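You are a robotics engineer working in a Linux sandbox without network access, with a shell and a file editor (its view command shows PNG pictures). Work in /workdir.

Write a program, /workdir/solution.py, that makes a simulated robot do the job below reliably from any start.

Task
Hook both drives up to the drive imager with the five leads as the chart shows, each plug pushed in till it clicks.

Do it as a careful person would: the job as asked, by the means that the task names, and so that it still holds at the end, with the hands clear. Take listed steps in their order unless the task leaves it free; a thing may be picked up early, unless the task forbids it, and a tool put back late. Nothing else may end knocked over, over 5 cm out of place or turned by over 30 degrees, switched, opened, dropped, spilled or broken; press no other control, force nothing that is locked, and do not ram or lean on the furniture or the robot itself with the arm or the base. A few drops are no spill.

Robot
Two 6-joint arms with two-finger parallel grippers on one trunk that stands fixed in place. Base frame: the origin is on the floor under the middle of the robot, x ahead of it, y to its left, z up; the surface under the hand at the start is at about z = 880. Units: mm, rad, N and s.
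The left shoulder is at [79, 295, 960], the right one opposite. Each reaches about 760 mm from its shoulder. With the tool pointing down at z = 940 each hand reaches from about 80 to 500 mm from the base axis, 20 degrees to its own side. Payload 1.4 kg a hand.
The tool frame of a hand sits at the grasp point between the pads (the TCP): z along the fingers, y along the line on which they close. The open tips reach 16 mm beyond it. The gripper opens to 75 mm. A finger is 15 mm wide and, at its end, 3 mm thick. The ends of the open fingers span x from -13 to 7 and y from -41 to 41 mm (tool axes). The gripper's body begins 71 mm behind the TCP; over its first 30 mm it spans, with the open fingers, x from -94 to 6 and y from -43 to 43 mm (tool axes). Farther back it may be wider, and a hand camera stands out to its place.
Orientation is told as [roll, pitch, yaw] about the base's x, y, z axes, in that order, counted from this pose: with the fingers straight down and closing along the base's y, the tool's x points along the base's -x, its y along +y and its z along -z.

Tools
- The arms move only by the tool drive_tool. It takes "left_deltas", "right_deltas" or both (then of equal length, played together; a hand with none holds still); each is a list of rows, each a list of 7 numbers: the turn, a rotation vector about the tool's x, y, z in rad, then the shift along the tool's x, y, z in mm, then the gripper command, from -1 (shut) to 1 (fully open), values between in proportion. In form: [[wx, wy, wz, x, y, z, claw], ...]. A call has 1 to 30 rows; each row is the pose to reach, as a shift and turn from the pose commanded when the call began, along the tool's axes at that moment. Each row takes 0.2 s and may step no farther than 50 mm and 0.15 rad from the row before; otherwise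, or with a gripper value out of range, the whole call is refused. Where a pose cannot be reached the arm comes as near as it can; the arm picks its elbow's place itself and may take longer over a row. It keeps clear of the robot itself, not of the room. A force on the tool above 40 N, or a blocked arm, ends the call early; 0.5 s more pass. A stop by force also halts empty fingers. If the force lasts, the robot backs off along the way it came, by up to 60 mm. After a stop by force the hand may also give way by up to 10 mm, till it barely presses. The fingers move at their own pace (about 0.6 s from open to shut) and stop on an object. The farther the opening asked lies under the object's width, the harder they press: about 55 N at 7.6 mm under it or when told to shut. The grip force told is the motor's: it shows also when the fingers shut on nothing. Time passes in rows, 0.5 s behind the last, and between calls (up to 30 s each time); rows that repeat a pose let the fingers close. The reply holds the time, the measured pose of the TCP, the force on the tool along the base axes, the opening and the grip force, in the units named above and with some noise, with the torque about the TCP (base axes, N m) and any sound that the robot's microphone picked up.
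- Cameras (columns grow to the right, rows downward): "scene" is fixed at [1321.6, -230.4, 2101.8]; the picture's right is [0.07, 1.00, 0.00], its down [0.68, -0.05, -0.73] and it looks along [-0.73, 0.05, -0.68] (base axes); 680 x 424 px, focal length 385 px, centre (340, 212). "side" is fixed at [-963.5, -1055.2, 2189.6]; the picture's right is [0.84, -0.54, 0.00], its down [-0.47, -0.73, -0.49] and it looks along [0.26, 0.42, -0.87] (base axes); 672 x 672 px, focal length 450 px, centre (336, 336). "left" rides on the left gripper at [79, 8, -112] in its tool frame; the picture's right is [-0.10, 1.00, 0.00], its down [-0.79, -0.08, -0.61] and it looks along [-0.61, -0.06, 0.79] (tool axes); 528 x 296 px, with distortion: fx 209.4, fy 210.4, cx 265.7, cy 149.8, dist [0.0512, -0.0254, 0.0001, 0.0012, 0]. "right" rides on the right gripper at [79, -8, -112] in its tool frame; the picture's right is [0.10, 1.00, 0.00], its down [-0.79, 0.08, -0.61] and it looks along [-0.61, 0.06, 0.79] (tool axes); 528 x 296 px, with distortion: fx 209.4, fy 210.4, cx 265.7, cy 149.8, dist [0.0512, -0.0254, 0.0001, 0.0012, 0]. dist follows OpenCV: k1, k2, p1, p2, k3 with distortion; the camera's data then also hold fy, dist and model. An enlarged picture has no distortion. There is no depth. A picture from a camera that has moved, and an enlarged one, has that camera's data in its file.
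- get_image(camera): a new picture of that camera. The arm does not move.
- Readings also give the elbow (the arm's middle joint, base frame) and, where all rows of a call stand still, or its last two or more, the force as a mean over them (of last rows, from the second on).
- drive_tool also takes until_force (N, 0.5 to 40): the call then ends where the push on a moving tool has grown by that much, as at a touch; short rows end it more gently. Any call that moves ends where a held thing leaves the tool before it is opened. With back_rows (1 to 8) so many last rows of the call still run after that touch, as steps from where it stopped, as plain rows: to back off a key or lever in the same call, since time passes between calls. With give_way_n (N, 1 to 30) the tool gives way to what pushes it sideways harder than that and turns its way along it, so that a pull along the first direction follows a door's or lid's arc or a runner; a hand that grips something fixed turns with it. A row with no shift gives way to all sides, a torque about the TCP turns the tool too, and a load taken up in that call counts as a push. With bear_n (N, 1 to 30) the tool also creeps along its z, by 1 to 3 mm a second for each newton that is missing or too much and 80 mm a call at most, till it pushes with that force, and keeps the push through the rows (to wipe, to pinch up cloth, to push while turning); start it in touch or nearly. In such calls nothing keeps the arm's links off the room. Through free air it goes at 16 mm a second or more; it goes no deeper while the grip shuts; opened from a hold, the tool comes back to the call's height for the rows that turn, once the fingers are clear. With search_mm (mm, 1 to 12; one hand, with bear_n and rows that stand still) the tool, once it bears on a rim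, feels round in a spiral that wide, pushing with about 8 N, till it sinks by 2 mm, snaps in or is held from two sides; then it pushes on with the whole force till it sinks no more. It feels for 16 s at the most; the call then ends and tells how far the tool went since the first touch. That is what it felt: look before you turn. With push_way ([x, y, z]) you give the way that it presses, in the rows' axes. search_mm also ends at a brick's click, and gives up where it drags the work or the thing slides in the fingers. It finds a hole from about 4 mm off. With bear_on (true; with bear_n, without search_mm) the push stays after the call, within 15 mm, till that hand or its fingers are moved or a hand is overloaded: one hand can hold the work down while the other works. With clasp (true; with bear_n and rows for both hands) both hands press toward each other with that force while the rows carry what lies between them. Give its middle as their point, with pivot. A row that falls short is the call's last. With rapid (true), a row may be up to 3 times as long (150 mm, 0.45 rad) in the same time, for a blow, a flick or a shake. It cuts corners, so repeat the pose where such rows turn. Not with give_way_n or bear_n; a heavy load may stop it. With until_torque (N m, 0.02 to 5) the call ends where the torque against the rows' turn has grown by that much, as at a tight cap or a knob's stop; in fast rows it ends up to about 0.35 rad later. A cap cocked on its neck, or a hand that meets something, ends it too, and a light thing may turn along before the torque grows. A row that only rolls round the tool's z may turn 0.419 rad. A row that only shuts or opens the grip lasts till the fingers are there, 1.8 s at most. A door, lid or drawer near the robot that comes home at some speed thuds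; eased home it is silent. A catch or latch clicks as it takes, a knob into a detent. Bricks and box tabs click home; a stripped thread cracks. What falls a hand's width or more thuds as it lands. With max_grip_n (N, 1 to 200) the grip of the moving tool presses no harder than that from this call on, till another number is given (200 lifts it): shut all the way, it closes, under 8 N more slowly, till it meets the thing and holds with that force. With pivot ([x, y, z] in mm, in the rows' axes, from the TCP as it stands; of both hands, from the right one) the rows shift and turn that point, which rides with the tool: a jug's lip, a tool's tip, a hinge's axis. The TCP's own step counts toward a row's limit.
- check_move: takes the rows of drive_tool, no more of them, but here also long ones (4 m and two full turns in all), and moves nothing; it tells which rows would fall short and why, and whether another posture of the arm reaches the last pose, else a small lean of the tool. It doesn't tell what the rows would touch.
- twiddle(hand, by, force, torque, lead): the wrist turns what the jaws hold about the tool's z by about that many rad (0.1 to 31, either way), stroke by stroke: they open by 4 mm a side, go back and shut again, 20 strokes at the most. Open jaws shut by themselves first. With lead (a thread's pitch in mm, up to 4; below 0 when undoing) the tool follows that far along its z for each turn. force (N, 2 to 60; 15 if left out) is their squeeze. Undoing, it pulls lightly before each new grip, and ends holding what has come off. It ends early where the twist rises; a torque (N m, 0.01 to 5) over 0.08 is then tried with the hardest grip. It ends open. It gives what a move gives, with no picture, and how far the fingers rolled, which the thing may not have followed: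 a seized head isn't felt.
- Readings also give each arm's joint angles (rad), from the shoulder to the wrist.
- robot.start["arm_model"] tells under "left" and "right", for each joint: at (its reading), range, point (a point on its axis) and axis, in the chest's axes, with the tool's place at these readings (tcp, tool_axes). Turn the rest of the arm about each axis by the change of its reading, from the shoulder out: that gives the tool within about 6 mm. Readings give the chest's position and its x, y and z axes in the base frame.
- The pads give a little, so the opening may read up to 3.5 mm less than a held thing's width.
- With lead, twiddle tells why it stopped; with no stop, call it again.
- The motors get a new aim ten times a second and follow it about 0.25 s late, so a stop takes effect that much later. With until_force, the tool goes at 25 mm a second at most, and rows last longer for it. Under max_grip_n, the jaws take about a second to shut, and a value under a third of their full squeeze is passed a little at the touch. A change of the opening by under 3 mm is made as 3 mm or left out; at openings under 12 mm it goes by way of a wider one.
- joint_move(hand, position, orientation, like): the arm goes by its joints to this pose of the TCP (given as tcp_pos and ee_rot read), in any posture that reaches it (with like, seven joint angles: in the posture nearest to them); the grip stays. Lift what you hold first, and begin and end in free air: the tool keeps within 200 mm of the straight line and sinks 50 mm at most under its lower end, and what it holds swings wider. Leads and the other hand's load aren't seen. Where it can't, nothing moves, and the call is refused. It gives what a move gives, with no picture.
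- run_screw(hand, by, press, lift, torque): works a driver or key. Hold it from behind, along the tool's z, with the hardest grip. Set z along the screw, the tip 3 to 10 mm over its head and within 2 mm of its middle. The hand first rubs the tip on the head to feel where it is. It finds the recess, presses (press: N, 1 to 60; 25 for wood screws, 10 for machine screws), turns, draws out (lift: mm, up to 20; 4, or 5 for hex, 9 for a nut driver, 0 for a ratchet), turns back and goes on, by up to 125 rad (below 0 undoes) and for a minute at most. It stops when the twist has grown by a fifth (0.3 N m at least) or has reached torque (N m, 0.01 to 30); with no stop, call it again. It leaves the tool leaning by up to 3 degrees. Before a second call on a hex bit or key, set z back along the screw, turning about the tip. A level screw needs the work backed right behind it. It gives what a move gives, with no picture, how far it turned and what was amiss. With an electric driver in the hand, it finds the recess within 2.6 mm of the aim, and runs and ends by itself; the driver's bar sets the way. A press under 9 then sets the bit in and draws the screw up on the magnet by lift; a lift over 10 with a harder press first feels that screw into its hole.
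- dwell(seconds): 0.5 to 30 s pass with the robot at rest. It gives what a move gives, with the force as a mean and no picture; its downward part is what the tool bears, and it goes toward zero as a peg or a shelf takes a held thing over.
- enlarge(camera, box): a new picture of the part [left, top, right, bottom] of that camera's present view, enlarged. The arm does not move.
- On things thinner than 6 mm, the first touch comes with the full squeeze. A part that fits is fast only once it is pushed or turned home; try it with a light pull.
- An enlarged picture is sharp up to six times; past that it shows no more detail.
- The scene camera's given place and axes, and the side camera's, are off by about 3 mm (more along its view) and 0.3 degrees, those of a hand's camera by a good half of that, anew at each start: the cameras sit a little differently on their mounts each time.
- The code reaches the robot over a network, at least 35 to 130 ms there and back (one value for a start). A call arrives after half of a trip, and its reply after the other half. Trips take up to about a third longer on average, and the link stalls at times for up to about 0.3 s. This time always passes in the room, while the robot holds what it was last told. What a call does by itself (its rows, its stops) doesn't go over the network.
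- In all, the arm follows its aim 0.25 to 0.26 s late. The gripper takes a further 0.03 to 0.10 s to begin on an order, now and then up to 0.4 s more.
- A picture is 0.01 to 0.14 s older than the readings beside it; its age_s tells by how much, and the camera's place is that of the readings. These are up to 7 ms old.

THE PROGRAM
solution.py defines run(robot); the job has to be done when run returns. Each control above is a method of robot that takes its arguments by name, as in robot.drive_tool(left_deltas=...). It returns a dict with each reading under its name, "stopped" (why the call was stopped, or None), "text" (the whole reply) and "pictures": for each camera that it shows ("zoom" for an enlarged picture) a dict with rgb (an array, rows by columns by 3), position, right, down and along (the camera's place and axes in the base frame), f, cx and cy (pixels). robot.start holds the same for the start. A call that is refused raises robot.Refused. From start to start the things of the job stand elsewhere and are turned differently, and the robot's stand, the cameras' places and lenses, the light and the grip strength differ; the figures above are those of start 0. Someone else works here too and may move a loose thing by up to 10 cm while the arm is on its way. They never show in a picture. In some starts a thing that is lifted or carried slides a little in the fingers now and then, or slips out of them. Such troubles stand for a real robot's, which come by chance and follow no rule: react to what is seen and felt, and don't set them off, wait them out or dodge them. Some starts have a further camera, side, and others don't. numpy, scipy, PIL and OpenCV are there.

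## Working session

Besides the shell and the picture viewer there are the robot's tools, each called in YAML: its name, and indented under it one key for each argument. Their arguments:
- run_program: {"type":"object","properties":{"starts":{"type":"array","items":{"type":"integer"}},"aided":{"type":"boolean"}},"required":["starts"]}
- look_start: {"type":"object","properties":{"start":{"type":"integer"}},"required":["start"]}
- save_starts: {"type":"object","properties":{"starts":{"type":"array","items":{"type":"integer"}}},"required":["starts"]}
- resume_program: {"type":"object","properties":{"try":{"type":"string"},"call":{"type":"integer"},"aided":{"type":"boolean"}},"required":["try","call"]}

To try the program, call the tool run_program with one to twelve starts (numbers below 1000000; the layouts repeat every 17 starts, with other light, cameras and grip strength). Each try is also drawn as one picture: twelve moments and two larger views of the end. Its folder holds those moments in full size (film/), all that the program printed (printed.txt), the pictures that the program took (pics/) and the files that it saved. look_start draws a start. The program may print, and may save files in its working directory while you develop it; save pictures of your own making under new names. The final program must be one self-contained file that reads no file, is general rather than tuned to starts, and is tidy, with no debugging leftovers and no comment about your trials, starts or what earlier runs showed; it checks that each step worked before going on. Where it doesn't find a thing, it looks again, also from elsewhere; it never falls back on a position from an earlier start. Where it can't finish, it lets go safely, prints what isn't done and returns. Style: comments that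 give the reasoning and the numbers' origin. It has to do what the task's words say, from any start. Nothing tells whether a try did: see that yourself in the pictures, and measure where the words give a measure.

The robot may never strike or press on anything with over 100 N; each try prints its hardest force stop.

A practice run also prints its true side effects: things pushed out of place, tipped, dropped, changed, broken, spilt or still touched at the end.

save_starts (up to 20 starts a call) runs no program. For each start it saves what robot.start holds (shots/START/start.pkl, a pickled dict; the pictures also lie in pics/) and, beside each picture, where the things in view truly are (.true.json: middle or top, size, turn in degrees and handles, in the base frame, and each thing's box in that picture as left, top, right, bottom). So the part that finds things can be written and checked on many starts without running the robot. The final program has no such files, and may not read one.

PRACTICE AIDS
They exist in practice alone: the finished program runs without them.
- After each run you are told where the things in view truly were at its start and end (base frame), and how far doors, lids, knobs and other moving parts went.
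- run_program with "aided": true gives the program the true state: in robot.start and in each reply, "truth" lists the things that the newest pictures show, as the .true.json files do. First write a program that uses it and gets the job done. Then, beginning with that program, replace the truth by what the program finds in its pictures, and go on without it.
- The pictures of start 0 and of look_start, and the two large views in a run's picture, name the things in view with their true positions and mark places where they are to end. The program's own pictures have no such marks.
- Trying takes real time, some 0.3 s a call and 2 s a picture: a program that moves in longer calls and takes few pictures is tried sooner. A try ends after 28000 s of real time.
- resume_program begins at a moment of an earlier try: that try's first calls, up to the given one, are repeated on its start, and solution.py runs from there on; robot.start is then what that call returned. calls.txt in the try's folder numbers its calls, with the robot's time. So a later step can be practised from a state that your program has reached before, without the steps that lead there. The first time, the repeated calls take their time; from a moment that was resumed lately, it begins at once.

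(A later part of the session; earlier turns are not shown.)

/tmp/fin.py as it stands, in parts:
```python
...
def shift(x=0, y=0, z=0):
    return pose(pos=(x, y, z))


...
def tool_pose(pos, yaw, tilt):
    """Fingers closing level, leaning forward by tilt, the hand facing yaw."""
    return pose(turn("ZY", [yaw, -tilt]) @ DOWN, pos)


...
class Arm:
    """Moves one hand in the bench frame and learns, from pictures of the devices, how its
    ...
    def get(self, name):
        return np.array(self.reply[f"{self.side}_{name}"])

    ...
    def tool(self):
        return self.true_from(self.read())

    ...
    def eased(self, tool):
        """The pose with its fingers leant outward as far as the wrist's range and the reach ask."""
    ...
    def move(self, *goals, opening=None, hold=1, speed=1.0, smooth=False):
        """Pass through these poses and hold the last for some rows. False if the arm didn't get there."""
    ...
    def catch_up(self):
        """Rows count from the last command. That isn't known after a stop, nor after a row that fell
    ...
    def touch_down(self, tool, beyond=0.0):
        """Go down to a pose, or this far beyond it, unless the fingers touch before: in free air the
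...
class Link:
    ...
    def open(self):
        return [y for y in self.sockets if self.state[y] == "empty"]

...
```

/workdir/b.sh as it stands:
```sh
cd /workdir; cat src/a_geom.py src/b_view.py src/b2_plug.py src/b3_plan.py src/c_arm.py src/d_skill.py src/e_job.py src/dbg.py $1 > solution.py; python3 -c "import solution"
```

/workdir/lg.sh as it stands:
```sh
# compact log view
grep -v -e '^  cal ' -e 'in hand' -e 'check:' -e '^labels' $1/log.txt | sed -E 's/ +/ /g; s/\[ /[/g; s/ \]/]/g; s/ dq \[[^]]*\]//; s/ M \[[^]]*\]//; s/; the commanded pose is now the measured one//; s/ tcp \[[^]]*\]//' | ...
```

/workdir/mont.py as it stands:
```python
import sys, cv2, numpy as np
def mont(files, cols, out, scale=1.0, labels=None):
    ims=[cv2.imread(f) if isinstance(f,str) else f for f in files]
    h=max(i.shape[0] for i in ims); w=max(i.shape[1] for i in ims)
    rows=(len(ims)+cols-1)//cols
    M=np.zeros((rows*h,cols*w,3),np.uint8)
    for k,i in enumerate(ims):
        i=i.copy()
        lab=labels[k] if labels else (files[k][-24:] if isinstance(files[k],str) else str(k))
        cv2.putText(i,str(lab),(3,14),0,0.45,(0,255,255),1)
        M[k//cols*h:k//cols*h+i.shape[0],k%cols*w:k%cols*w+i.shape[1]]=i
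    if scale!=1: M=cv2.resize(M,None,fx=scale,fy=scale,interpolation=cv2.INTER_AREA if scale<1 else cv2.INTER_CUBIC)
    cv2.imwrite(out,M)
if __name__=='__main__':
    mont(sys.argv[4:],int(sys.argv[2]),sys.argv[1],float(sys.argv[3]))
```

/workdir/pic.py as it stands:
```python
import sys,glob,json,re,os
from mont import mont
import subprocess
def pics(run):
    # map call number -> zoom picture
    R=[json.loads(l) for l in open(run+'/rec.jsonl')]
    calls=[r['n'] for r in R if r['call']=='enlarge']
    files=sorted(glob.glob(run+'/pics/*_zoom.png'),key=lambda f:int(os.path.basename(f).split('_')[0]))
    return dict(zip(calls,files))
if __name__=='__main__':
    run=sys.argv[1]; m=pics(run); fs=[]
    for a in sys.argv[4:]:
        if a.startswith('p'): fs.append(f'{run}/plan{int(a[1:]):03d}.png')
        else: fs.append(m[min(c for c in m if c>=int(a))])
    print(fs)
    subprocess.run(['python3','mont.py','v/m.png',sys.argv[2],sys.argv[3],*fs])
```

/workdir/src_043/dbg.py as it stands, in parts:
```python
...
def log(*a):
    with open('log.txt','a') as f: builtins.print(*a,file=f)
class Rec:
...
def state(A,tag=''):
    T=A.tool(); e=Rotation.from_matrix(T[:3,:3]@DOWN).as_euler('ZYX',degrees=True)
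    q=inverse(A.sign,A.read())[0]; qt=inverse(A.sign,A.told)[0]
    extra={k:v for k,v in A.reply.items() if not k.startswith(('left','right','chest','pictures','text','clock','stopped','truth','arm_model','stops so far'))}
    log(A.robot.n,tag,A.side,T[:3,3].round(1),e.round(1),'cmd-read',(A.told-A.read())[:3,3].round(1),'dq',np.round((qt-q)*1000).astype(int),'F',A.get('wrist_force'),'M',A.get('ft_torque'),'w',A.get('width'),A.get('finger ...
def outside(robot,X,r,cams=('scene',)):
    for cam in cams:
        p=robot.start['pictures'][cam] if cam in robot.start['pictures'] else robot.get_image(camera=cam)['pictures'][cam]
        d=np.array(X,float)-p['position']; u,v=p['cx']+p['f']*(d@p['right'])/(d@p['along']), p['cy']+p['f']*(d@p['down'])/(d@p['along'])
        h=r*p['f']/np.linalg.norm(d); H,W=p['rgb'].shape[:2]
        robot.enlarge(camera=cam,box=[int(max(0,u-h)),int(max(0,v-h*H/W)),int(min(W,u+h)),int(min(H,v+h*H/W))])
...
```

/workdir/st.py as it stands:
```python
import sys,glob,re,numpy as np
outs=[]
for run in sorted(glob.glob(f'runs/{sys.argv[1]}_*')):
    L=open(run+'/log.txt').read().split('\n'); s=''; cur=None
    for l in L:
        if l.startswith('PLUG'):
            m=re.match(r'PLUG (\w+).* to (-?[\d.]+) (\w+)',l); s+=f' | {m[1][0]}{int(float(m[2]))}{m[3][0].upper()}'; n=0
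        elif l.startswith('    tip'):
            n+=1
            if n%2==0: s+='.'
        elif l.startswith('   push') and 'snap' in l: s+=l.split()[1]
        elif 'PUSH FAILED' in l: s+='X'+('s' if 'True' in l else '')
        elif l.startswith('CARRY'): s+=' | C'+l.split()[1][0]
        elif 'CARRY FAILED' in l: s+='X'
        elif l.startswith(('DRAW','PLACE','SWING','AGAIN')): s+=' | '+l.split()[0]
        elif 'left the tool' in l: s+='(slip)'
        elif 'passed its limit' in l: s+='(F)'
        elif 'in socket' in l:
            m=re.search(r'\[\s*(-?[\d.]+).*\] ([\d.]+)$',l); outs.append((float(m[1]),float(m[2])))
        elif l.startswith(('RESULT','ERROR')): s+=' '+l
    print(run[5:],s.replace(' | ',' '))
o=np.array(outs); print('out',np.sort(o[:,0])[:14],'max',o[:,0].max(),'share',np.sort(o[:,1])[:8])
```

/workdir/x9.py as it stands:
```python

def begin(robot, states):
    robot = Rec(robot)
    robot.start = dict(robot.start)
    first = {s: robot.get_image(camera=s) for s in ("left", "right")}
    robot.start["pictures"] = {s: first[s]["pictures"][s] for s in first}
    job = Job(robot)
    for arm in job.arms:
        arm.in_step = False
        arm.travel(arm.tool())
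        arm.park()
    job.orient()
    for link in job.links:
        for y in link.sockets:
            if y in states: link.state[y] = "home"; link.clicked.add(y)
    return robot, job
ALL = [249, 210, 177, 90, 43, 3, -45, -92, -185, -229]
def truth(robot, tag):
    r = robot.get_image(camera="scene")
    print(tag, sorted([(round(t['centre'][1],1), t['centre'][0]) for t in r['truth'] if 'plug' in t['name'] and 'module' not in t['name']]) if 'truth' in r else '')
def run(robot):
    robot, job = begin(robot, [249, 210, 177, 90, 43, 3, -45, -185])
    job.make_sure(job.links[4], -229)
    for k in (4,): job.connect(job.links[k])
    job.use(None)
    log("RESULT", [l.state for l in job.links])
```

```bash
cd /workdir; python3 st.py 056; sh lg.sh runs/056_start241 150 | awk '/===== \(.imager target power/{c++} c==1' | grep -v -e ' short ' -e ' tip ' -e push | head -60; grep -h strands runs/056_*/log.txt | sort | uniq -c | sort -k3,3n -k1,1nr | head -40
```

```text
056_start215  Cb g177L.26 g3L..26 Cy Cr r43LX r43L..26 r210L.18 y90L.32 y249L.26 Cy Cy y-45R.26 PLACE PLACE DRAW PLACE PLACE DRAW PLACE y-185R..32 b-92R.26 b-229R.26 RESULT []
056_start216  Cr Cy Cb g177L.32 g3L.(F)32 r43L.26 r210L.26 Cy y90L.26 y249L.32 y-45R.26 y-185R.26 b-92R.26 b-229R.18 RESULT []
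056_start217  Cb g177L.18 g3L.26 Cr r43L.26 r210L..18 Cy y90L.32 y249L.32 Cy y-45R.32 y-185R..26 b-92R..18 b-229R.26 RESULT []
056_start218  Cb g3R..18 g177L..32 Cr r43L..26 r210L.26 CyX Cy y90L.26 y249L.26 Cy y-45R.32 y-185R.32 b-92R.18 b-229R.18 RESULT []
056_start219  Cr Cb g3L.32 g177L.32 Cr r43L.18 r210L.26 Cy y90L.26 y249L.26 Cy y-45R.26 y-185R...26 b-92R.18 b-229R.26 RESULT []
056_start220  Cb g177L.32 g3L.26 Cr Cr r43L.26 r210L.32 Cy y90L.26 y249L.32 Cy Cy Cb Cb y-45R.26 y-185R..26 b-92R.26 b-229R..26 RESULT []
056_start221  Cb g177L.26 g3L.26 Cy Cr r43L.18 r210L.26 y90L.(F)32 y249L.32 Cy y-185R.26 y-45R.26 b-92R.18 b-229R..32 RESULT []
056_start222  Cb g177L.26 g3L..26 CyX Cy Cy Cy CrX Cr r43L.26 r210L.26 y90L.32 y249L.32 Cy y-185R..32 y-45R..26 b-92R.18 b-229R.26 RESULT []
056_start223  Cb g3R..26 g177L.26 Cy Cr r43L.18 r210L.26 y90L.26 y249L.26 Cy y-45R.32 y-185R..26 b-92R...18 b-229R.26 RESULT []
056_start225  Cr Cy Cb g3R..18 g177L.26 r43L.26 r210L.18 Cy y90L.32 y249L.32 Cb y-185R.26 y-45R.26 b-92R.18 b-229R.18 RESULT []
056_start226  Cb CgX Cy Cr Cr g177L g177L Cg g3L g3L Cg g177L.26 g3L.32 r43L.18 r210L.18 y90L.(F)32 y249L.26 Cy y-45R...26 y-185R.(F)32 b-92R.26 b-229R...32 RESULT []
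056_start241  Cg Cb g3L..18 g177L.26 Cr r43L.18 r210L.26 Cy y90L.32 y249L.32 CyX b-92R..18 b-229R..18 RESULT [(<<run_path>.Link object at 0x7f64e5fc5350>, 'imager target power', 'empty'), (<<run_path>.Link object at 0x7f64e5fc5350>, 'target power', 'empty')]
out [-6.8 -6.8 -6.8 -6.8 -6.8 -6.7 -6.7 -6.6 -6.6 -6.6 -6.5 -5.5 -1.3 -1.2] max 3.5 share [0.08 0.13 0.14 0.14 0.14 0.14 0.14 0.15]
===== ('imager target power', 'target power')
321 seen blue (-72,-234,2) (-62,-302,-2) [300, 300]
326 seen blue (-72,-234,2) (-62,-302,-2) [300, 300] | yellow (206,-346,35) (237,-392,35) [126, 42]
336 seen blue (-74,-233,2) (-64,-300,-1) [300, 300] | yellow (206,-346,35) (237,-392,35) [126, 42]
CARRY yellow [222.02 -369.6] by right at [102.56 -411.36] longer 198.0 lean 0.36 to -168.0 cost 386 509
 cord offset [2. -3.] 0.84
350 down right [109.3 -405.2 17.9] [23.2 -20.5 -10.1] cmd-read [1.3 -0.5 -14.9] F [-2.7 -0.6 5.5] w 21.9 0.0 
351 shut right [110.5 -403.5 16.6] [23.2 -20.5 -10.1] cmd-read [0.1 -2.2 -13.6] F [-0.7 -0.1 4.8] w 1.6 53.9 
RESYNC [2.54 -2.2 8.19] True
355 laid right [-38.5 -176.4 244.9] [90.2 -4.6 -10.7] cmd-read [0.5 0.4 0.1] F [-1.1 -0.6 -0.9] w 0.0 42.2 
 CARRY FAILED
369 seen blue (-73,-234,2) (-63,-302,-2) [300, 300]
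374 seen blue (-73,-234,2) (-63,-302,-2) [300, 300]
384 seen blue (-74,-233,2) (-65,-300,-1) [300, 300]
390 seen blue (-74,-233,2) (-65,-300,-1) [300, 300]
RESYNC [-1.11 -4.13 4.22] True
408 seen blue (-74,-233,2) (-65,-300,-1) [300, 300]
===== ('imager target data', 'target data')
419 seen blue (-73,-234,2) (-63,-302,-2) [300, 300]
PLUG blue [-73.1 -235. 5.2] ypr [2.9 -0.3 0.7] to -92 right tilt 0.5
 hover [-74.3 -234. 7.2] ypr [2.6 0.6 -0.4] 0.9901960784313726
424 down right [-82. -236.1 17.4] [2.9 -28.4 -0.2] cmd-read [0.3 -0.9 -3.5] F [-0.3 0.1 -0.3] w 25.3 0.0 
425 shut right [-81.9 -236.1 16.7] [2.6 -28.3 0.1] cmd-read [0.2 -0.8 -2.8] F [0.9 0.3 1.7] w 14.0 53.4 
 PUSH OK
449 seen blue (-70,-257,-51) [300]
PLUG blue [-70.2 -257.5 5.5] ypr [-51.9 0.2 -3.2] to -229.0 right tilt 0.5
 hover [-69.9 -256. 7.5] ypr [-51.9 0.2 -1.2] 0.9903846153846154
455 down right [-72.6 -249.8 17.3] [-51.8 -28.3 0.1] cmd-read [-0.8 -2. -4.2] F [-1.1 0.7 2.4] w 24.6 0.5 
456 shut right [-74.6 -250.8 17.2] [-51.5 -28.2 -0.5] cmd-read [1.2 -1. -4.1] F [-1.8 -1. 2.9] w 14.0 53.7 
 PUSH OK
 in socket blue -229.0 [0. -0.5 -0.] ypr [0.2 1.1 0.2] 0.81
 in socket yellow -185.0 [-6.8 -0.1 -0.] ypr [0.1 0.2 -0.1] 0.14
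 in socket yellow -185.0 [-6.5 -0.1 -0.] ypr [-0.3 0.3 -0.2] 0.14
 in socket blue -92 [-0.2 -0.7 -0.1] ypr [1. -0.1 0.6] 0.85
 in socket yellow -45 [-6.7 0. -0.] ypr [0.1 0.2 0.] 0.15
 in socket yellow -45 [-6.7 0.1 -0.] ypr [0.2 0.2 0.1] 0.15
 in socket green 3 [0.2 0.1 0.] ypr [-0.2 -0.9 -0.1] 0.83
 in socket red 43 [-0. 0.5 0.1] ypr [-0.8 -0.7 -0.2] 0.85
 in socket yellow 90 [-0.4 0.3 0.] ypr [-0.3 1.6 -0.2] 0.81
 in socket green 177.0 [-0.5 0.1 0.1] ypr [-0. 0.1 -0.4] 0.9
 in socket red 210.0 [-0. 0.1 0.1] ypr [0.2 -1.5 -0.1] 0.92
 in socket yellow 249.0 [-0.5 0. 0.] ypr [-0.1 0.6 -0.1] 0.81
===== ('source serial', 'imager source serial')
===== ('source data', 'imager source data')
===== ('source power', 'imager source power')
      1    strands 0 uneven 48.0 over the edge 0
      2    strands 1 uneven 0.0 over the edge 0
      2    strands 1 uneven 48.0 over the edge 0
      2    strands 1 uneven 60.0 over the edge 0
      1    strands 1 uneven 36.0 over the edge 0
     38    strands 2 uneven 0.0 over the edge 0
     11    strands 2 uneven 12.0 over the edge 0
      3    strands 2 uneven 24.0 over the edge 0
      1    strands 3 uneven 0.0 over the edge 0
      1    strands 3 uneven 24.0 over the edge 0
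```

```bash
cd /workdir; python3 pic.py runs/056_start241 2 1.0 p336 332 334 343 346 366; sh lg.sh runs/056_start241 170 | sed -n '/^336 seen/,/CARRY FAILED/p'; python3 - <<'E'
import json
R=[json.loads(l) for l in open('/workdir/runs/056_start241/rec.jsonl')]
for r in R[343:358]:
    print(r['n'],r['call'],len(r['kw'].get('right_deltas',[])),r['r'].get('right_tcp_pos'),r['r'].get('right_ee_rot'),r['r'].get('right_width'),r['r'].get('stopped'),r['r'].get('heard'),r['r'].get('clock'))
E
```

```text
['runs/056_start241/plan336.png', 'runs/056_start241/pics/372_zoom.png', 'runs/056_start241/pics/373_zoom.png', 'runs/056_start241/pics/383_zoom.png', 'runs/056_start241/pics/385_zoom.png', 'runs/056_start241/pics/406_zoom.png']
336 seen blue (-74,-233,2) (-64,-300,-1) [300, 300] | yellow (206,-346,35) (237,-392,35) [126, 42]
CARRY yellow [222.02 -369.6] by right at [102.56 -411.36] longer 198.0 lean 0.36 to -168.0 cost 386 509
 cord offset [2. -3.] 0.84
 short 1.6 [-0.19 1.92] F [0.6 0.7 0.9]
 short 1.8 [0.01 2.12] F [4.1 -0.2 1.7]
 short 1.1 [-0.18 2.12] F [-1. -0.4 4.]
 short 0.7 [0.01 2.02] F [-2.7 -0.6 5.5]
350 down right [109.3 -405.2 17.9] [23.2 -20.5 -10.1] cmd-read [1.3 -0.5 -14.9] F [-2.7 -0.6 5.5] w 21.9 0.0 
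351 shut right [110.5 -403.5 16.6] [23.2 -20.5 -10.1] cmd-read [0.1 -2.2 -13.6] F [-0.7 -0.1 4.8] w 1.6 53.9 
RESYNC [2.54 -2.2 8.19] True
355 laid right [-38.5 -176.4 244.9] [90.2 -4.6 -10.7] cmd-read [0.5 0.4 0.1] F [-1.1 -0.6 -0.9] w 0.0 42.2 
 CARRY FAILED
344 enlarge 0 None None None None None None
345 drive_tool 4 [628.8, -345.0, 788.6] [-0.171, -0.346, 0.374] 21.9 None None 471.2
346 enlarge 0 None None None None None None
347 drive_tool 9 [636.2, -340.4, 759.4] [-0.183, -0.36, 0.382] 21.9 None None 473.8
348 drive_tool 4 [636.4, -340.2, 759.6] [-0.183, -0.36, 0.382] 21.9 None None 475.1
349 drive_tool 4 [636.2, -340.2, 758.9] [-0.183, -0.361, 0.382] 21.9 None None 476.5
350 drive_tool 4 [636.4, -340.3, 758.5] [-0.183, -0.36, 0.382] 21.9 None None 477.9
351 drive_tool 4 [637.6, -338.6, 757.2] [-0.183, -0.36, 0.382] 1.6 None None 479.4
352 drive_tool 3 [635.1, -336.4, 761.0] [-0.181, -0.356, 0.384] 0.9 None None 480.6
353 joint_move 0 [635.4, -336.6, 760.5] [-0.181, -0.356, 0.384] 0.9 None None 481.4
354 drive_tool 30 [490.6, -111.4, 1004.0] [-0.237, -0.099, 1.557] 0.0 None None 488.0
355 drive_tool 5 [489.9, -110.6, 985.4] [-0.196, -0.077, 1.553] 0.0 None None 489.5
356 drive_tool 2 [490.6, -110.4, 986.5] [-0.197, -0.079, 1.553] 29.9 None None 490.7
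357 drive_tool 2 [490.2, -110.8, 987.0] [-0.195, -0.079, 1.553] 29.9 None None 491.7
358 drive_tool 17 [233.8, -372.3, 1141.0] [0.002, -0.595, -0.401] 74.8 None None 495.7
```

View /workdir/v/m.png

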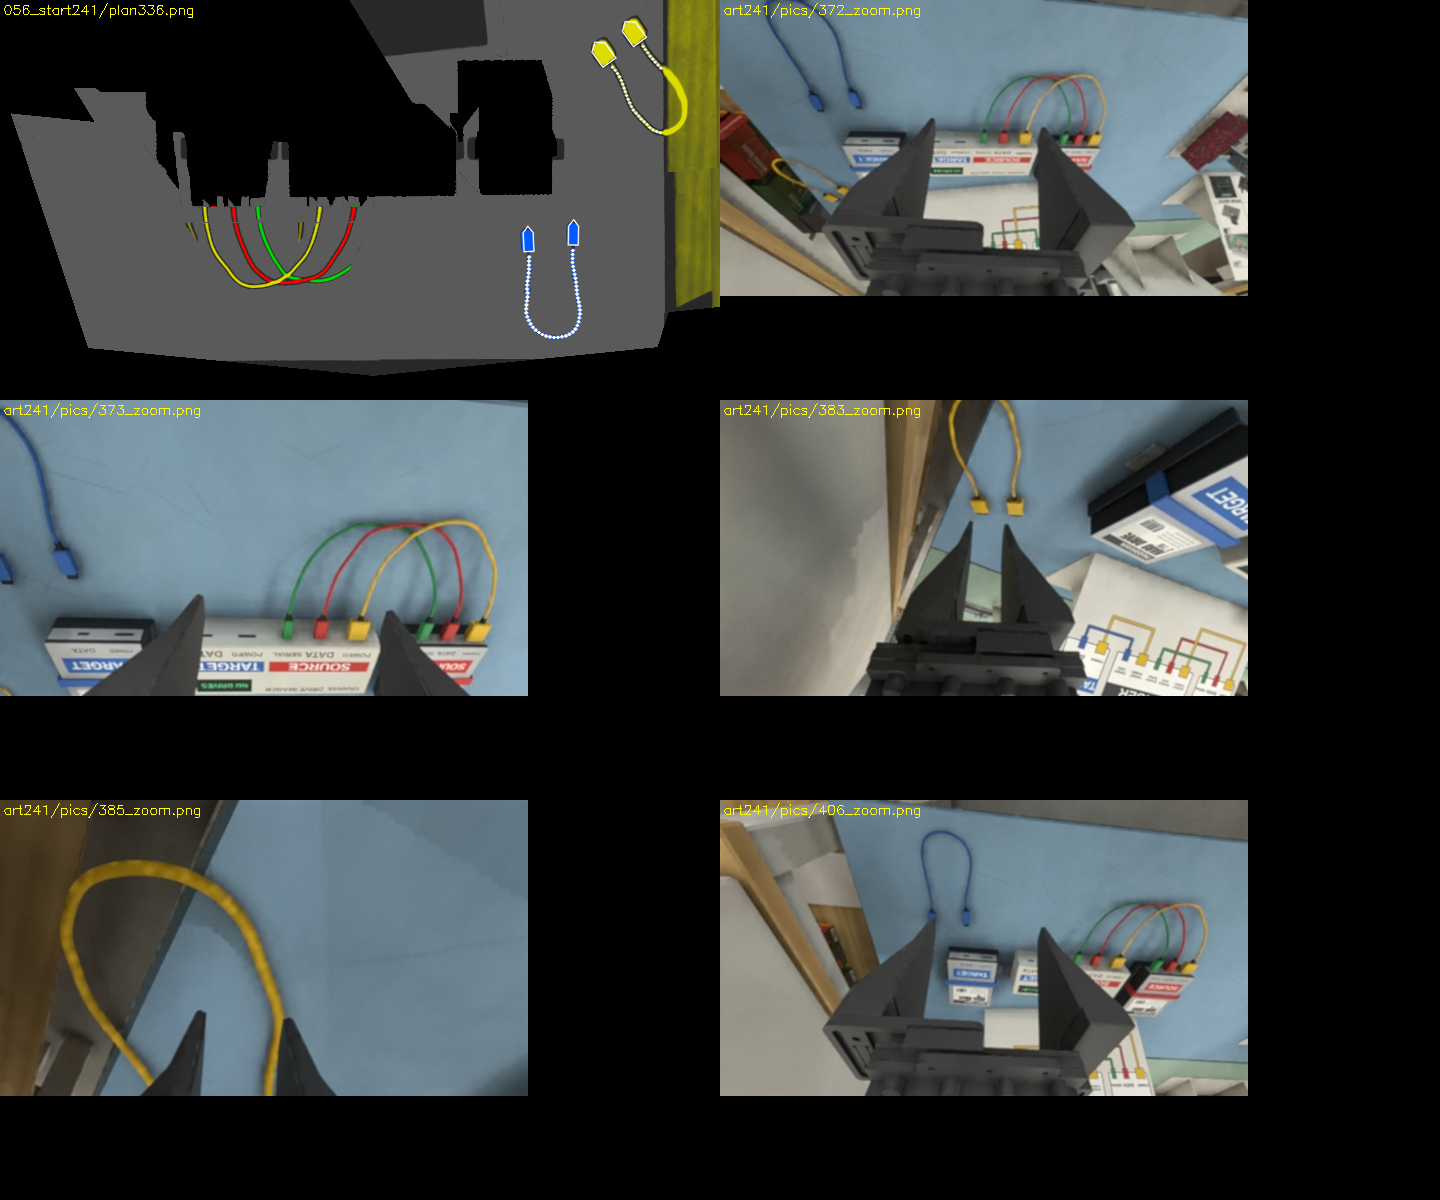

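```bash
cd /workdir; ls runs/056_start241/film/; ls runs/056_start241/pics | sed -n 1,3p; python3 pic.py runs/056_start241 2 1.2 359 361 363 366
```

```text
00_0s.png
01_27s.png
02_73s.png
03_105s.png
04_139s.png
05_198s.png
06_250s.png
07_349s.png
08_432s.png
09_537s.png
10_737s.png
11_793s.png
000_left.json
000_left.png
000_right.json
['runs/056_start241/pics/400_zoom.png', 'runs/056_start241/pics/401_zoom.png', 'runs/056_start241/pics/403_zoom.png', 'runs/056_start241/pics/406_zoom.png']
```

View /workdir/v/m.png

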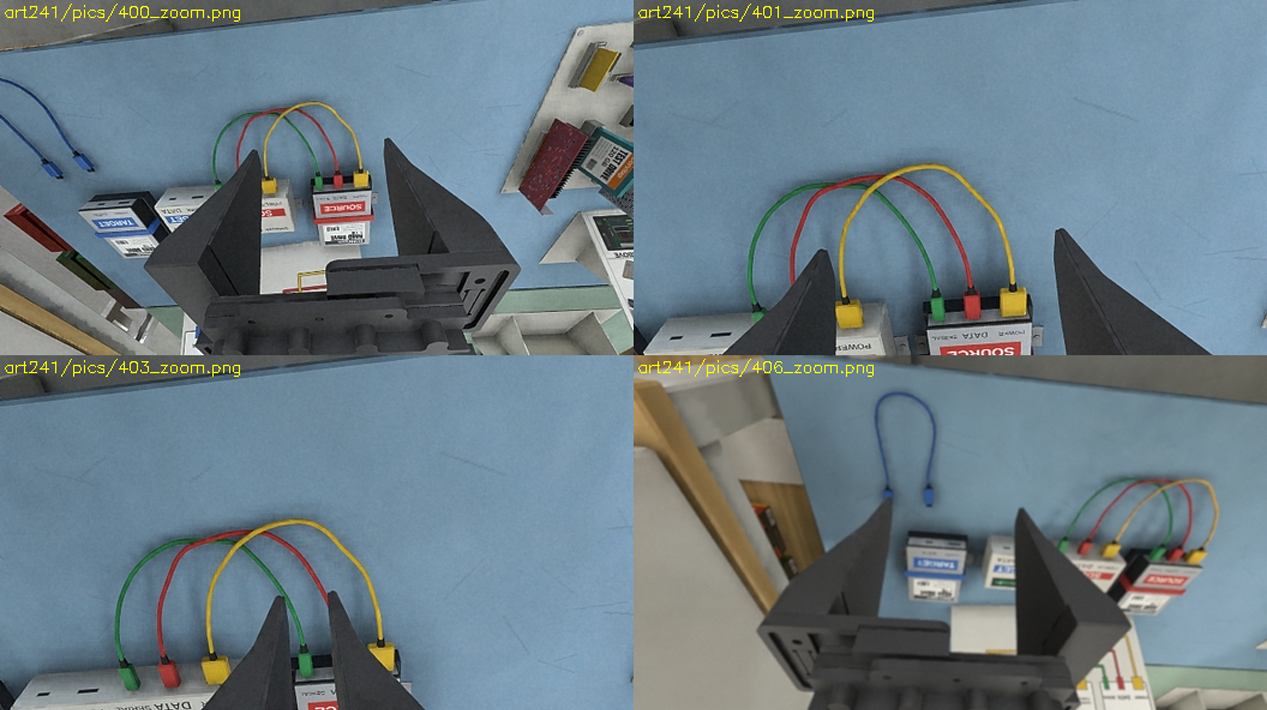

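```bash
cd /workdir; cat > xd.py <<'E'
def run(robot):
    r = robot.get_image(camera="right")
    robot.enlarge(camera="right", box=[132, 40, 396, 188])
    outside(robot, r.get("right_tcp_pos", robot.start["right_tcp_pos"]), 350)
    print(robot.start["right_width"], robot.start["right_tcp_pos"])
E
sh b.sh xd.py
```

```text
(no output)
```

resume_program:
  try: "056_start241"
  call: 357

```text
start 241: the program ran to its end; ended at 492 s after 4 calls; force stops 0; side effects: wrig power b line is still touched; picture: runs/057_start241/film.png
truly, at the start (base frame, mm): red data lead middle [364.0, -42.0, 743.0]; red data plug middle [460.0, -49.0, 745.0], turned -111.0 degrees; red data plug middle [439.0, -102.0, 745.0], turned -111.0 degrees; yellow power lead middle [639.0, 427.0, 743.0]; yellow power plug middle [735.0, 420.0, 745.0], turned -110.0 degrees; yellow power plug middle [716.0, 368.0, 745.0], turned -110.0 degrees; green serial lead middle [358.0, 73.0, 744.0]; green serial plug middle [455.0, 75.0, 746.0], turned -106.0 degrees; green serial plug middle [438.0, 21.0, 745.0], turned -105.0 degrees; yellow power lead middle [676.0, -359.0, 742.0]; yellow power plug middle [736.0, -283.0, 745.0], turned -55.0 degrees; yellow power plug middle [768.0, -329.0, 745.0], turned -55.0 degrees; blue data lead middle [388.0, 104.0, 743.0]; blue data plug middle [447.0, 178.0, 745.0], turned -60.0 degrees; blue data plug middle [484.0, 132.0, 745.0], turned -57.0 degrees; laser printer cord middle [634.0, -566.0, 937.0]
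truly, at the end (base frame, mm): red data lead middle [432.0, 192.0, 760.0]; red data plug middle [516.0, 275.0, 776.0], turned -90.0 degrees; red data plug middle [516.0, 108.0, 776.0], turned -91.0 degrees; yellow power lead middle [430.0, 235.0, 761.0]; yellow power plug middle [516.0, 314.0, 776.0], turned -90.0 degrees; yellow power plug middle [516.0, 155.0, 776.0], turned -90.0 degrees; green serial lead middle [433.0, 155.0, 759.0]; green serial plug middle [515.0, 242.0, 776.0], turned -90.0 degrees; green serial plug middle [516.0, 68.0, 776.0], turned -90.0 degrees; yellow power lead middle [526.0, -134.0, 921.0]; yellow power plug middle [495.0, -80.0, 868.0], turned -93.0 degrees; yellow power plug middle [530.0, -146.0, 811.0], turned -45.0 degrees; blue data lead middle [367.0, -206.0, 743.0]; blue data plug middle [455.0, -169.0, 745.0], turned -87.0 degrees; blue data plug middle [464.0, -237.0, 745.0], turned -91.0 degrees; hook-up chart middle [824.0, 113.0, 873.0], turned -83.0 degrees
29.9 [490.1, -110.8, 987.1]
```

```bash
cd /workdir; ls -t runs/057_start241/pics | head -12; python3 mont.py v/m.png 2 1.2 $(ls runs/057_start241/pics/*.png | sort -V | tail -3)
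```

```text
399_right.json
399_right.png
400_zoom.json
400_zoom.png
401_scene.json
401_scene.png
402_zoom.json
402_zoom.png
```

View /workdir/v/m.png

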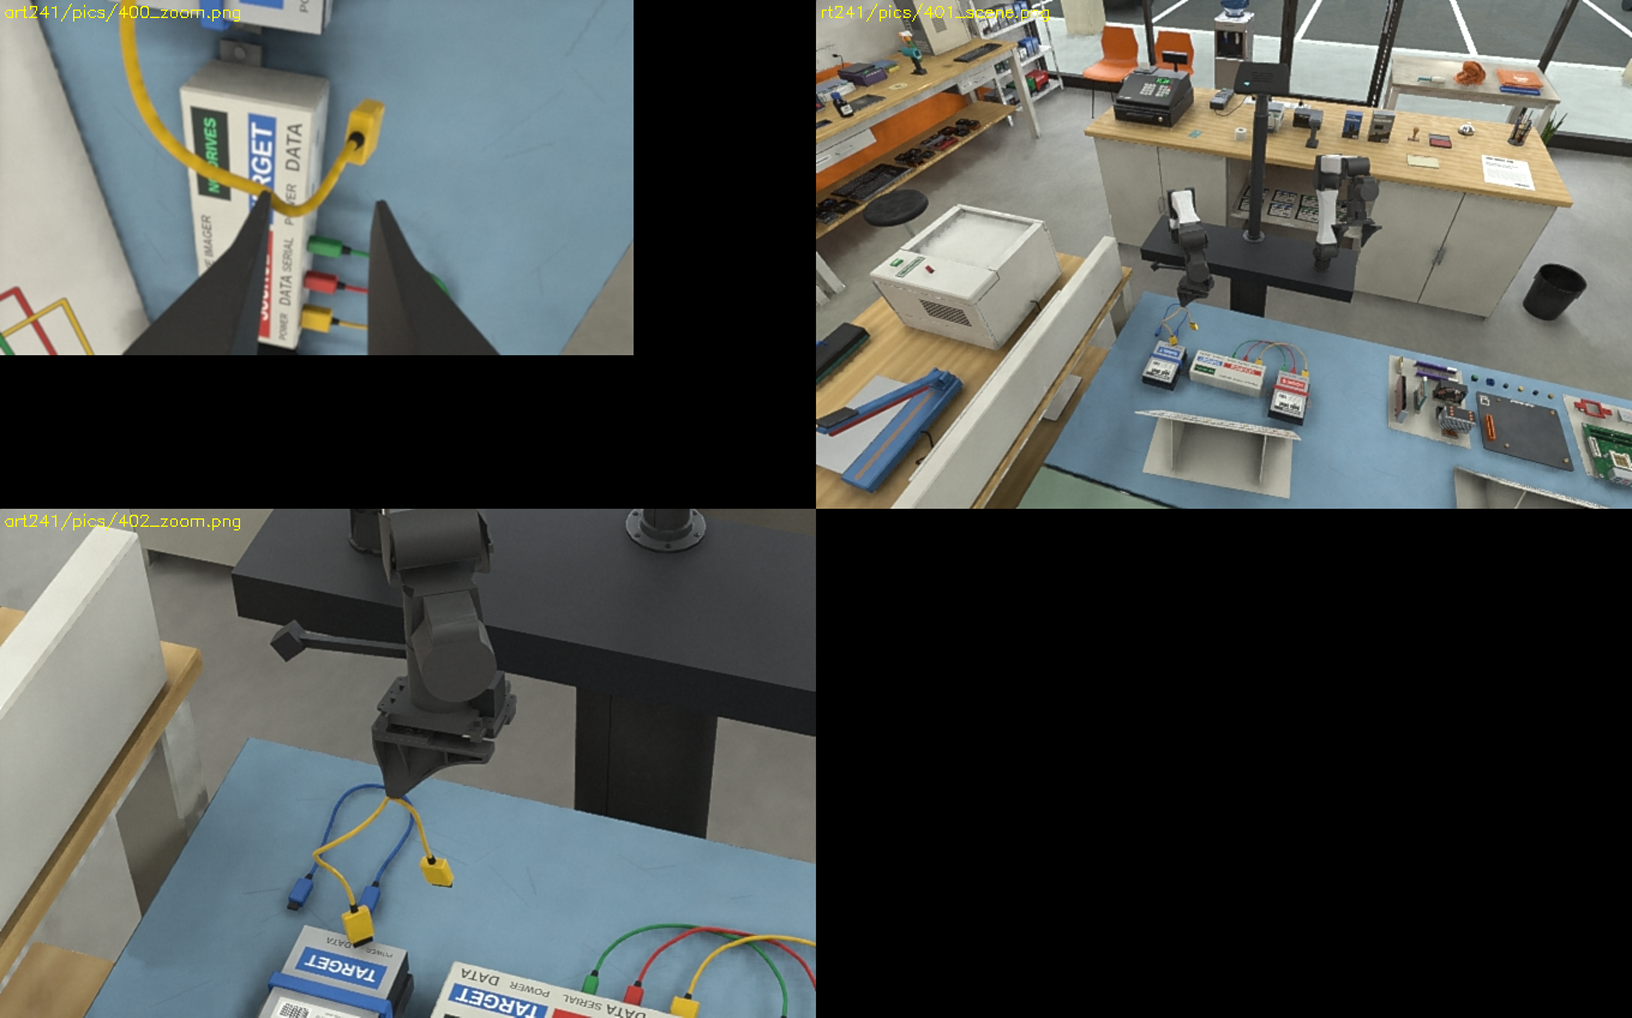

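```bash
cd /workdir; cat > cw.py <<'E'
import glob,json,re,sys,collections
rows=[]
for run in sorted(sum([glob.glob(f'runs/{n}_*') for n in sys.argv[1:]],[])):
    R={}
    for l in open(run+'/rec.jsonl'):
        r=json.loads(l); R[r['n']]=r
    cur=None
    for l in open(run+'/log.txt'):
        if l.startswith(('CARRY','DRAW','SWING')): cur=l
        elif l.startswith(('PLUG','PLACE','AGAIN')): cur=None
        m=re.match(r'(\d+)\s+shut (\w+) \[\s*(\S+)\s+(\S+)\s+(\S+)\s*\] \[\s*(\S+)\s+(\S+)\s+(\S+)\s*\]',l)
        if m and cur:
            n=int(m[1]); s=m[2]; ws=[]
            for k in range(n,n+12):
                if k in R and R[k]['call']=='drive_tool':
                    w=R[k]['r'][s+'_width']
                    if w>8: break
                    ws.append(w)
            rows.append((run[5:],n,cur.split()[0],cur.split()[1],float(m[3]),float(m[4]),float(m[7]),float(m[8]),ws))
print(len(rows))
for r in rows:
    if r[-1] and (min(r[-1])<1.6 or abs(r[6])>17): print(*r)
print(collections.Counter(round(min(r[-1]),1) for r in rows if r[-1]).most_common())
E
python3 cw.py 039 040 042 047 052 056
```

```text
356
039_start54 475 CARRY yellow 111.1 -408.1 -21.1 -9.0 [2.0, 2.0, 2.0, 2.0, 2.0]
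040_start56 90 CARRY green -241.0 12.1 -0.3 1.8 [0.0]
040_start61 32 CARRY blue -209.6 212.2 -16.8 0.2 [2.0, 2.0, 1.2, 1.2, 1.2]
040_start64 320 CARRY yellow -131.1 -367.6 0.1 -0.1 [1.4, 1.4, 1.2, 1.4]
040_start65 317 CARRY yellow -49.5 -362.0 0.7 -1.2 [1.4, 1.4, 1.4, 1.4]
042_start137 170 CARRY yellow -224.2 382.2 0.2 -0.3 [1.6, 1.6, 1.4, 1.6]
042_start66 62 CARRY blue -196.1 146.6 -36.6 -2.4 [0.0]
042_start66 89 CARRY blue -193.8 143.0 -33.7 0.4 [1.1, 1.1, 0.0, 0.0]
042_start67 252 CARRY yellow -186.5 416.6 0.5 -0.3 [1.4, 1.5, 1.4, 1.4]
042_start67 364 CARRY yellow -189.3 -142.2 0.3 -0.5 [1.7, 1.7, 1.5, 1.7]
042_start71 360 CARRY yellow 117.0 -402.4 -23.9 -10.1 [1.1, 1.1, 0.0, 0.0]
042_start84 147 CARRY red -255.2 -120.0 -0.2 -0.1 [1.8, 1.8, 1.4, 1.4, 1.4]
042_start84 273 CARRY yellow -185.0 417.1 0.3 -0.3 [1.4, 1.4, 1.4, 1.4]
042_start88 357 CARRY yellow 113.8 -408.3 -22.2 -9.1 [2.2, 1.8, 1.8, 1.8, 1.8]
047_start105 62 CARRY blue -192.5 7.8 0.2 -0.0 [1.7, 1.7, 1.4, 1.4, 1.4]
047_start105 358 CARRY yellow 106.5 -406.7 -19.5 -9.0 [1.7, 1.7, 1.4, 1.4, 1.4]
047_start122 396 CARRY yellow 122.5 -401.5 -24.3 -10.1 [0.5]
047_start122 439 CARRY yellow 114.7 -407.1 -23.2 -7.7 [1.8, 1.8, 1.8, 1.8, 1.8]
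047_start128 268 CARRY yellow -153.9 348.2 0.0 -0.3 [1.4, 1.4, 1.4, 1.4]
047_start5018 413 CARRY yellow 110.1 -407.1 -20.8 -10.0 [2.1, 2.1, 2.1, 2.1, 2.1]
047_start5018 584 CARRY yellow -111.0 -125.4 0.5 -0.8 [0.0]
047_start5018 666 CARRY yellow -109.9 -114.7 0.6 -1.2 [0.0]
047_start5018 837 CARRY yellow -104.9 -165.7 0.4 -1.0 [0.0]
047_start5018 980 CARRY yellow -265.3 -14.1 -0.0 -0.2 [0.0]
047_start5026 127 CARRY yellow -83.2 301.2 0.1 0.2 [1.5, 1.5, 1.5, 1.5]
047_start5041 302 CARRY yellow -127.6 -356.8 0.2 -0.3 [1.2]
047_start71 354 CARRY yellow 113.0 -405.7 -21.7 -10.9 [2.1, 2.1, 2.1, 2.1, 2.1]
052_start205 449 CARRY blue -190.6 -267.3 0.3 -0.2 [0.0]
052_start205 488 CARRY blue -194.7 -268.2 0.1 -0.1 [0.0]
052_start205 561 CARRY blue -198.6 -245.2 0.3 -1.6 [0.2]
052_start205 838 SWING blue -86.1 -387.6 -0.2 1.3 [1.7, 1.6, 1.6, 0.0]
052_start206 33 CARRY blue -228.2 128.9 -0.3 -0.2 [1.5, 1.5, 1.5, 1.5, 1.5]
052_start206 128 CARRY yellow -75.2 314.6 0.3 -0.8 [1.3]
052_start207 459 CARRY yellow 120.9 -400.9 -23.2 -9.6 [2.1, 2.1, 2.1, 2.1, 2.1]
052_start207 489 CARRY yellow -187.2 -131.8 0.3 -0.2 [1.8, 1.8, 1.5, 1.8]
052_start209 67 CARRY green -235.4 15.2 -0.4 0.4 [0.0]
052_start213 232 CARRY red -222.7 268.6 -0.1 0.4 [1.5, 1.3, 1.8, 1.8]
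052_start213 260 CARRY red -224.8 261.5 -0.1 0.4 [1.5, 1.5, 1.5, 1.5]
052_start214 161 CARRY red -247.9 -171.4 -15.2 -1.3 [1.0]
052_start214 274 CARRY yellow -133.3 385.3 0.4 0.4 [1.5, 1.5, 1.4, 1.5]
052_start224 286 CARRY yellow 43.7 368.6 0.4 -0.5 [1.4, 1.4, 1.4, 1.4]
052_start224 482 CARRY yellow 120.5 -408.2 -23.8 -10.6 [0.7]
056_start215 337 CARRY yellow -46.1 -355.1 -0.3 0.2 [1.7, 1.7, 1.4, 1.4]
056_start217 313 CARRY yellow -123.6 -366.0 0.4 -0.2 [1.8, 1.6, 1.2, 1.4]
056_start218 237 CARRY yellow -8.5 366.4 -0.0 -0.5 [1.3]
056_start219 61 CARRY blue -201.8 154.9 -37.5 -0.8 [1.5, 1.5, 1.3, 1.3, 1.3]
056_start220 254 CARRY yellow -185.2 417.2 0.2 -0.2 [1.7, 1.3, 1.3, 1.3]
056_start220 369 CARRY yellow -184.9 -124.7 0.1 -0.4 [1.5, 1.5, 1.5, 1.5, 1.5, 1.5, 1.5]
056_start222 124 CARRY yellow -174.5 373.3 0.0 -0.3 [1.3]
056_start222 234 CARRY red -249.4 -71.6 0.0 0.2 [0.0]
056_start223 32 CARRY blue -231.5 125.6 0.0 -0.3 [1.6, 1.6, 1.6, 1.3, 1.3]
056_start226 64 CARRY green -236.3 20.1 0.2 0.3 [0.0]
056_start241 351 CARRY yellow 110.5 -403.5 -20.5 -10.1 [1.6, 0.9, 0.0, 0.0]
[(1.8, 67), (2.2, 48), (2.1, 45), (2.0, 40), (1.9, 26), (1.6, 25), (1.7, 17), (0.0, 15), (2.3, 13), (1.4, 11), (2.8, 7), (1.3, 7), (2.4, 6), (1.5, 6), (1.2, 4), (2.5, 2), (2.6, 2), (3.4, 2), (3.0, 1), (0.5, 1), (4.3, 1), (0.2, 1), (1.0, 1), (0.7, 1), (4.1, 1), (2.7, 1)]
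```

```bash
cd /workdir; cat > xd.py <<'E'
def bare(robot):
    robot = Rec(robot); robot.start = dict(robot.start)
    robot.start["pictures"] = {"right": robot.get_image(camera="right")["pictures"]["right"]}
    a = Arm(robot, "right"); a.errors[6:9] = (528, 65, 740); a.in_step = False; a.catch_up()
    return robot, a
def snap(robot, a, tag):
    robot.enlarge(camera="right", box=[132, 60, 396, 208]); state(a, tag)
def run(robot):
    robot, a = bare(robot)
    y = a.tool()[1, 3] + 50
    path = [a.eased(tool_pose((x, y, z), np.pi / 2, 0)) for x, z in [(-60, 245), (-60, 200), (-100, 160), (-150, 70), (-190, 21)]]
    a.move(*path, speed=0.5); snap(robot, a, "laid")
    a.move(shift(z=50) @ path[-1]); snap(robot, a, "up")
    a.move(path[-1]); a.touch_down(shift(z=-5) @ path[-1], beyond=5); snap(robot, a, "down")
    a.move(shift(z=50) @ path[-1]); snap(robot, a, "up")
    a.move(path[-1]); a.touch_down(shift(z=-5) @ path[-1], beyond=5); a.move(opening=60, hold=3); snap(robot, a, "opened on mat")
    a.move(shift(z=50) @ path[-1]); snap(robot, a, "up")
E
sh b.sh xd.py
```

```text
(no output)
```

resume_program:
  try: "056_start241"
  call: 357

```text
start 241: the program ran to its end; ended at 515 s after 22 calls; force stops 0; side effects: wrig power b line is still touched; picture: runs/058_start241/film.png
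truly, at the start (base frame, mm): red data lead middle [364.0, -42.0, 743.0]; red data plug middle [460.0, -49.0, 745.0], turned -111.0 degrees; red data plug middle [439.0, -102.0, 745.0], turned -111.0 degrees; yellow power lead middle [639.0, 427.0, 743.0]; yellow power plug middle [735.0, 420.0, 745.0], turned -110.0 degrees; yellow power plug middle [716.0, 368.0, 745.0], turned -110.0 degrees; green serial lead middle [358.0, 73.0, 744.0]; green serial plug middle [455.0, 75.0, 746.0], turned -106.0 degrees; green serial plug middle [438.0, 21.0, 745.0], turned -105.0 degrees; yellow power lead middle [676.0, -359.0, 742.0]; yellow power plug middle [736.0, -283.0, 745.0], turned -55.0 degrees; yellow power plug middle [768.0, -329.0, 745.0], turned -55.0 degrees; blue data lead middle [388.0, 104.0, 743.0]; blue data plug middle [447.0, 178.0, 745.0], turned -60.0 degrees; blue data plug middle [484.0, 132.0, 745.0], turned -57.0 degrees; laser printer cord middle [634.0, -566.0, 937.0]
truly, at the end (base frame, mm): red data lead middle [432.0, 192.0, 760.0]; red data plug middle [516.0, 275.0, 776.0], turned -90.0 degrees; red data plug middle [516.0, 108.0, 776.0], turned -91.0 degrees; yellow power lead middle [430.0, 235.0, 761.0]; yellow power plug middle [516.0, 314.0, 776.0], turned -90.0 degrees; yellow power plug middle [516.0, 155.0, 776.0], turned -90.0 degrees; green serial lead middle [433.0, 155.0, 759.0]; green serial plug middle [515.0, 242.0, 776.0], turned -90.0 degrees; green serial plug middle [516.0, 68.0, 776.0], turned -90.0 degrees; yellow power lead middle [425.0, -82.0, 765.0]; yellow power plug middle [418.0, 28.0, 755.0], turned -132.0 degrees; yellow power plug middle [494.0, -212.0, 747.0], turned 24.0 degrees; blue data lead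 middle [367.0, -206.0, 743.0]
```

```bash
cd /workdir; sh lg.sh runs/058_start241 130 | grep -v short; python3 mont.py v/m.png 3 0.8 $(ls runs/058_start241/pics/*_zoom.png | sort -V | tail -6)
```

```text
RESYNC [0. 0. 0.] False
4 laid right [-187.8 -124.3 23.9] [90. -0.5 -0.4] cmd-read [-2.2 -1.6 -2.9] F [0.3 -0.1 -0.5] w 29.9 0.6 
6 up right [-188.6 -125.1 69.1] [90.1 -0.1 0.1] cmd-read [-1.4 -0.8 1.9] F [0.5 -0.1 -0.5] w 29.9 0.3 
12 down right [-190.1 -126.5 20.9] [89.9 -0.2 -0.4] cmd-read [-1.6 -1.9 -15.9] F [-2. 0.3 9.3] w 29.9 0.0 
14 up right [-189.8 -127.3 68.1] [90.1 0.1 -0.1] cmd-read [-0.2 1.4 2.9] F [-0.3 -0.4 -0.6] w 29.9 0.0 
20 opened on mat right [-190.5 -126.4 22.8] [90. 0.5 0.] cmd-read [1.4 1.1 -13.8] F [-0.1 -1.2 0.6] w 60.0 0.1 
22 up right [-189.9 -124.8 70.] [90. 0.2 0.2] cmd-read [-0.1 -1.1 1.] F [0.5 -0.1 -1.] w 60.0 0.2 
```

View /workdir/v/m.png

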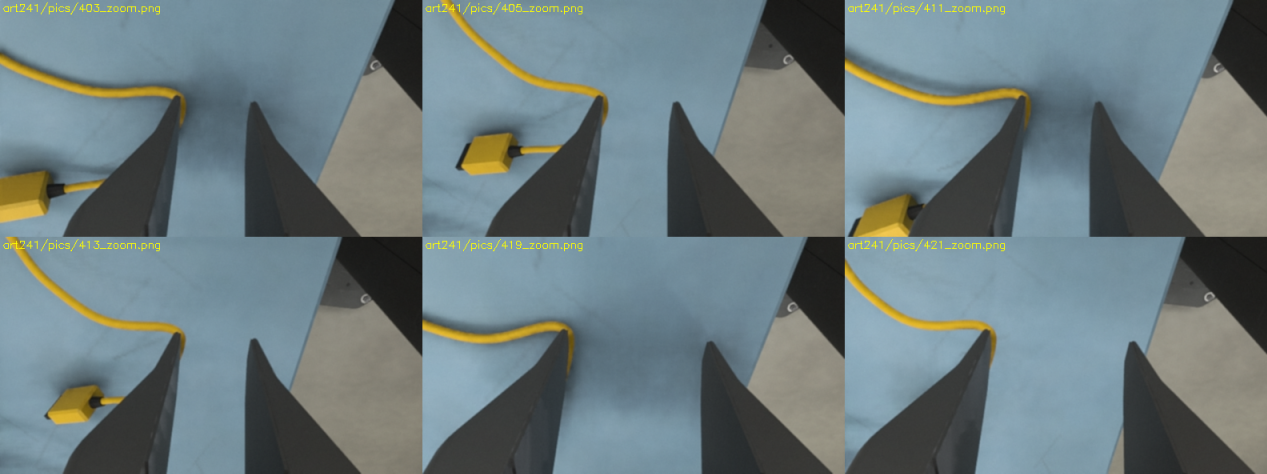

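```bash
cd /workdir; cat > xe.py <<'E'
def run(robot):
    robot, a = bare(robot)
    a.opening = 0
    snap(robot, a, "held")
    a.move(opening=30, hold=2); snap(robot, a, "opened")
    a.move(shift(z=60) @ a.tool()); snap(robot, a, "up")
E
sed -n '1,/^def run/p' xd.py | head -n -1 > xbare.py; cat xbare.py xe.py > x9.py; sh b.sh x9.py
```

```text
(no output)
```

resume_program:
  try: "056_start241"
  call: 352

```text
start 241: the program ran to its end; ended at 484 s after 7 calls; force stops 0; side effects: none; picture: runs/059_start241/film.png
truly, at the start (base frame, mm): red data lead middle [364.0, -42.0, 743.0]; red data plug middle [460.0, -49.0, 745.0], turned -111.0 degrees; red data plug middle [439.0, -102.0, 745.0], turned -111.0 degrees; yellow power lead middle [639.0, 427.0, 743.0]; yellow power plug middle [735.0, 420.0, 745.0], turned -110.0 degrees; yellow power plug middle [716.0, 368.0, 745.0], turned -110.0 degrees; green serial lead middle [358.0, 73.0, 744.0]; green serial plug middle [455.0, 75.0, 746.0], turned -106.0 degrees; green serial plug middle [438.0, 21.0, 745.0], turned -105.0 degrees; yellow power lead middle [676.0, -359.0, 742.0]; yellow power plug middle [736.0, -283.0, 745.0], turned -55.0 degrees; yellow power plug middle [768.0, -329.0, 745.0], turned -55.0 degrees; blue data lead middle [388.0, 104.0, 743.0]; blue data plug middle [447.0, 178.0, 745.0], turned -60.0 degrees; blue data plug middle [484.0, 132.0, 745.0], turned -57.0 degrees; laser printer cord middle [634.0, -566.0, 937.0]
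truly, at the end (base frame, mm): red data lead middle [432.0, 192.0, 760.0]; red data plug middle [516.0, 275.0, 776.0], turned -90.0 degrees; red data plug middle [516.0, 108.0, 776.0], turned -91.0 degrees; yellow power lead middle [430.0, 235.0, 761.0]; yellow power plug middle [516.0, 314.0, 776.0], turned -90.0 degrees; yellow power plug middle [516.0, 155.0, 776.0], turned -90.0 degrees; green serial lead middle [433.0, 155.0, 759.0]; green serial plug middle [515.0, 242.0, 776.0], turned -90.0 degrees; green serial plug middle [516.0, 68.0, 776.0], turned -90.0 degrees; yellow power lead middle [674.0, -357.0, 743.0]; yellow power plug middle [738.0, -286.0, 745.0], turned -54.0 degrees; yellow power plug middle [767.0, -330.0, 745.0], turned -59.0 degrees; blue data lead middle [367.0, -206.0, 743.0]; blue data plug middle [455.0, -169.0, 745.0], turned -87.0 degrees; blue data plug middle [464.0, -237.0, 745.0], turned -91.0 degrees; laser printer cord middle [634.0, -566.0, 937.0]
```

```bash
cd /workdir; sh lg.sh runs/059_start241 130 | grep -v short; python3 mont.py v/m.png 3 0.8 $(ls runs/059_start241/pics/*_zoom.png | sort -V | tail -3)
```

```text
RESYNC [0. 0. 0.] False
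3 held right [107.9 -401.7 22.2] [22. -20.5 -10.4] cmd-read [-0.7 0.3 -0.8] F [5.2 -0.3 -0.1] w 0.7 54.4 
5 opened right [107.5 -401.6 21.] [22. -20.5 -10.4] cmd-read [-0.3 0.2 0.4] F [1.7 0.2 0.5] w 29.9 0.1 
7 up right [107.3 -402.2 77.3] [22.1 -21.7 -11.] cmd-read [0.2 0.6 3.7] F [7.3 -0.6 -0.8] w 29.9 0.0 
```

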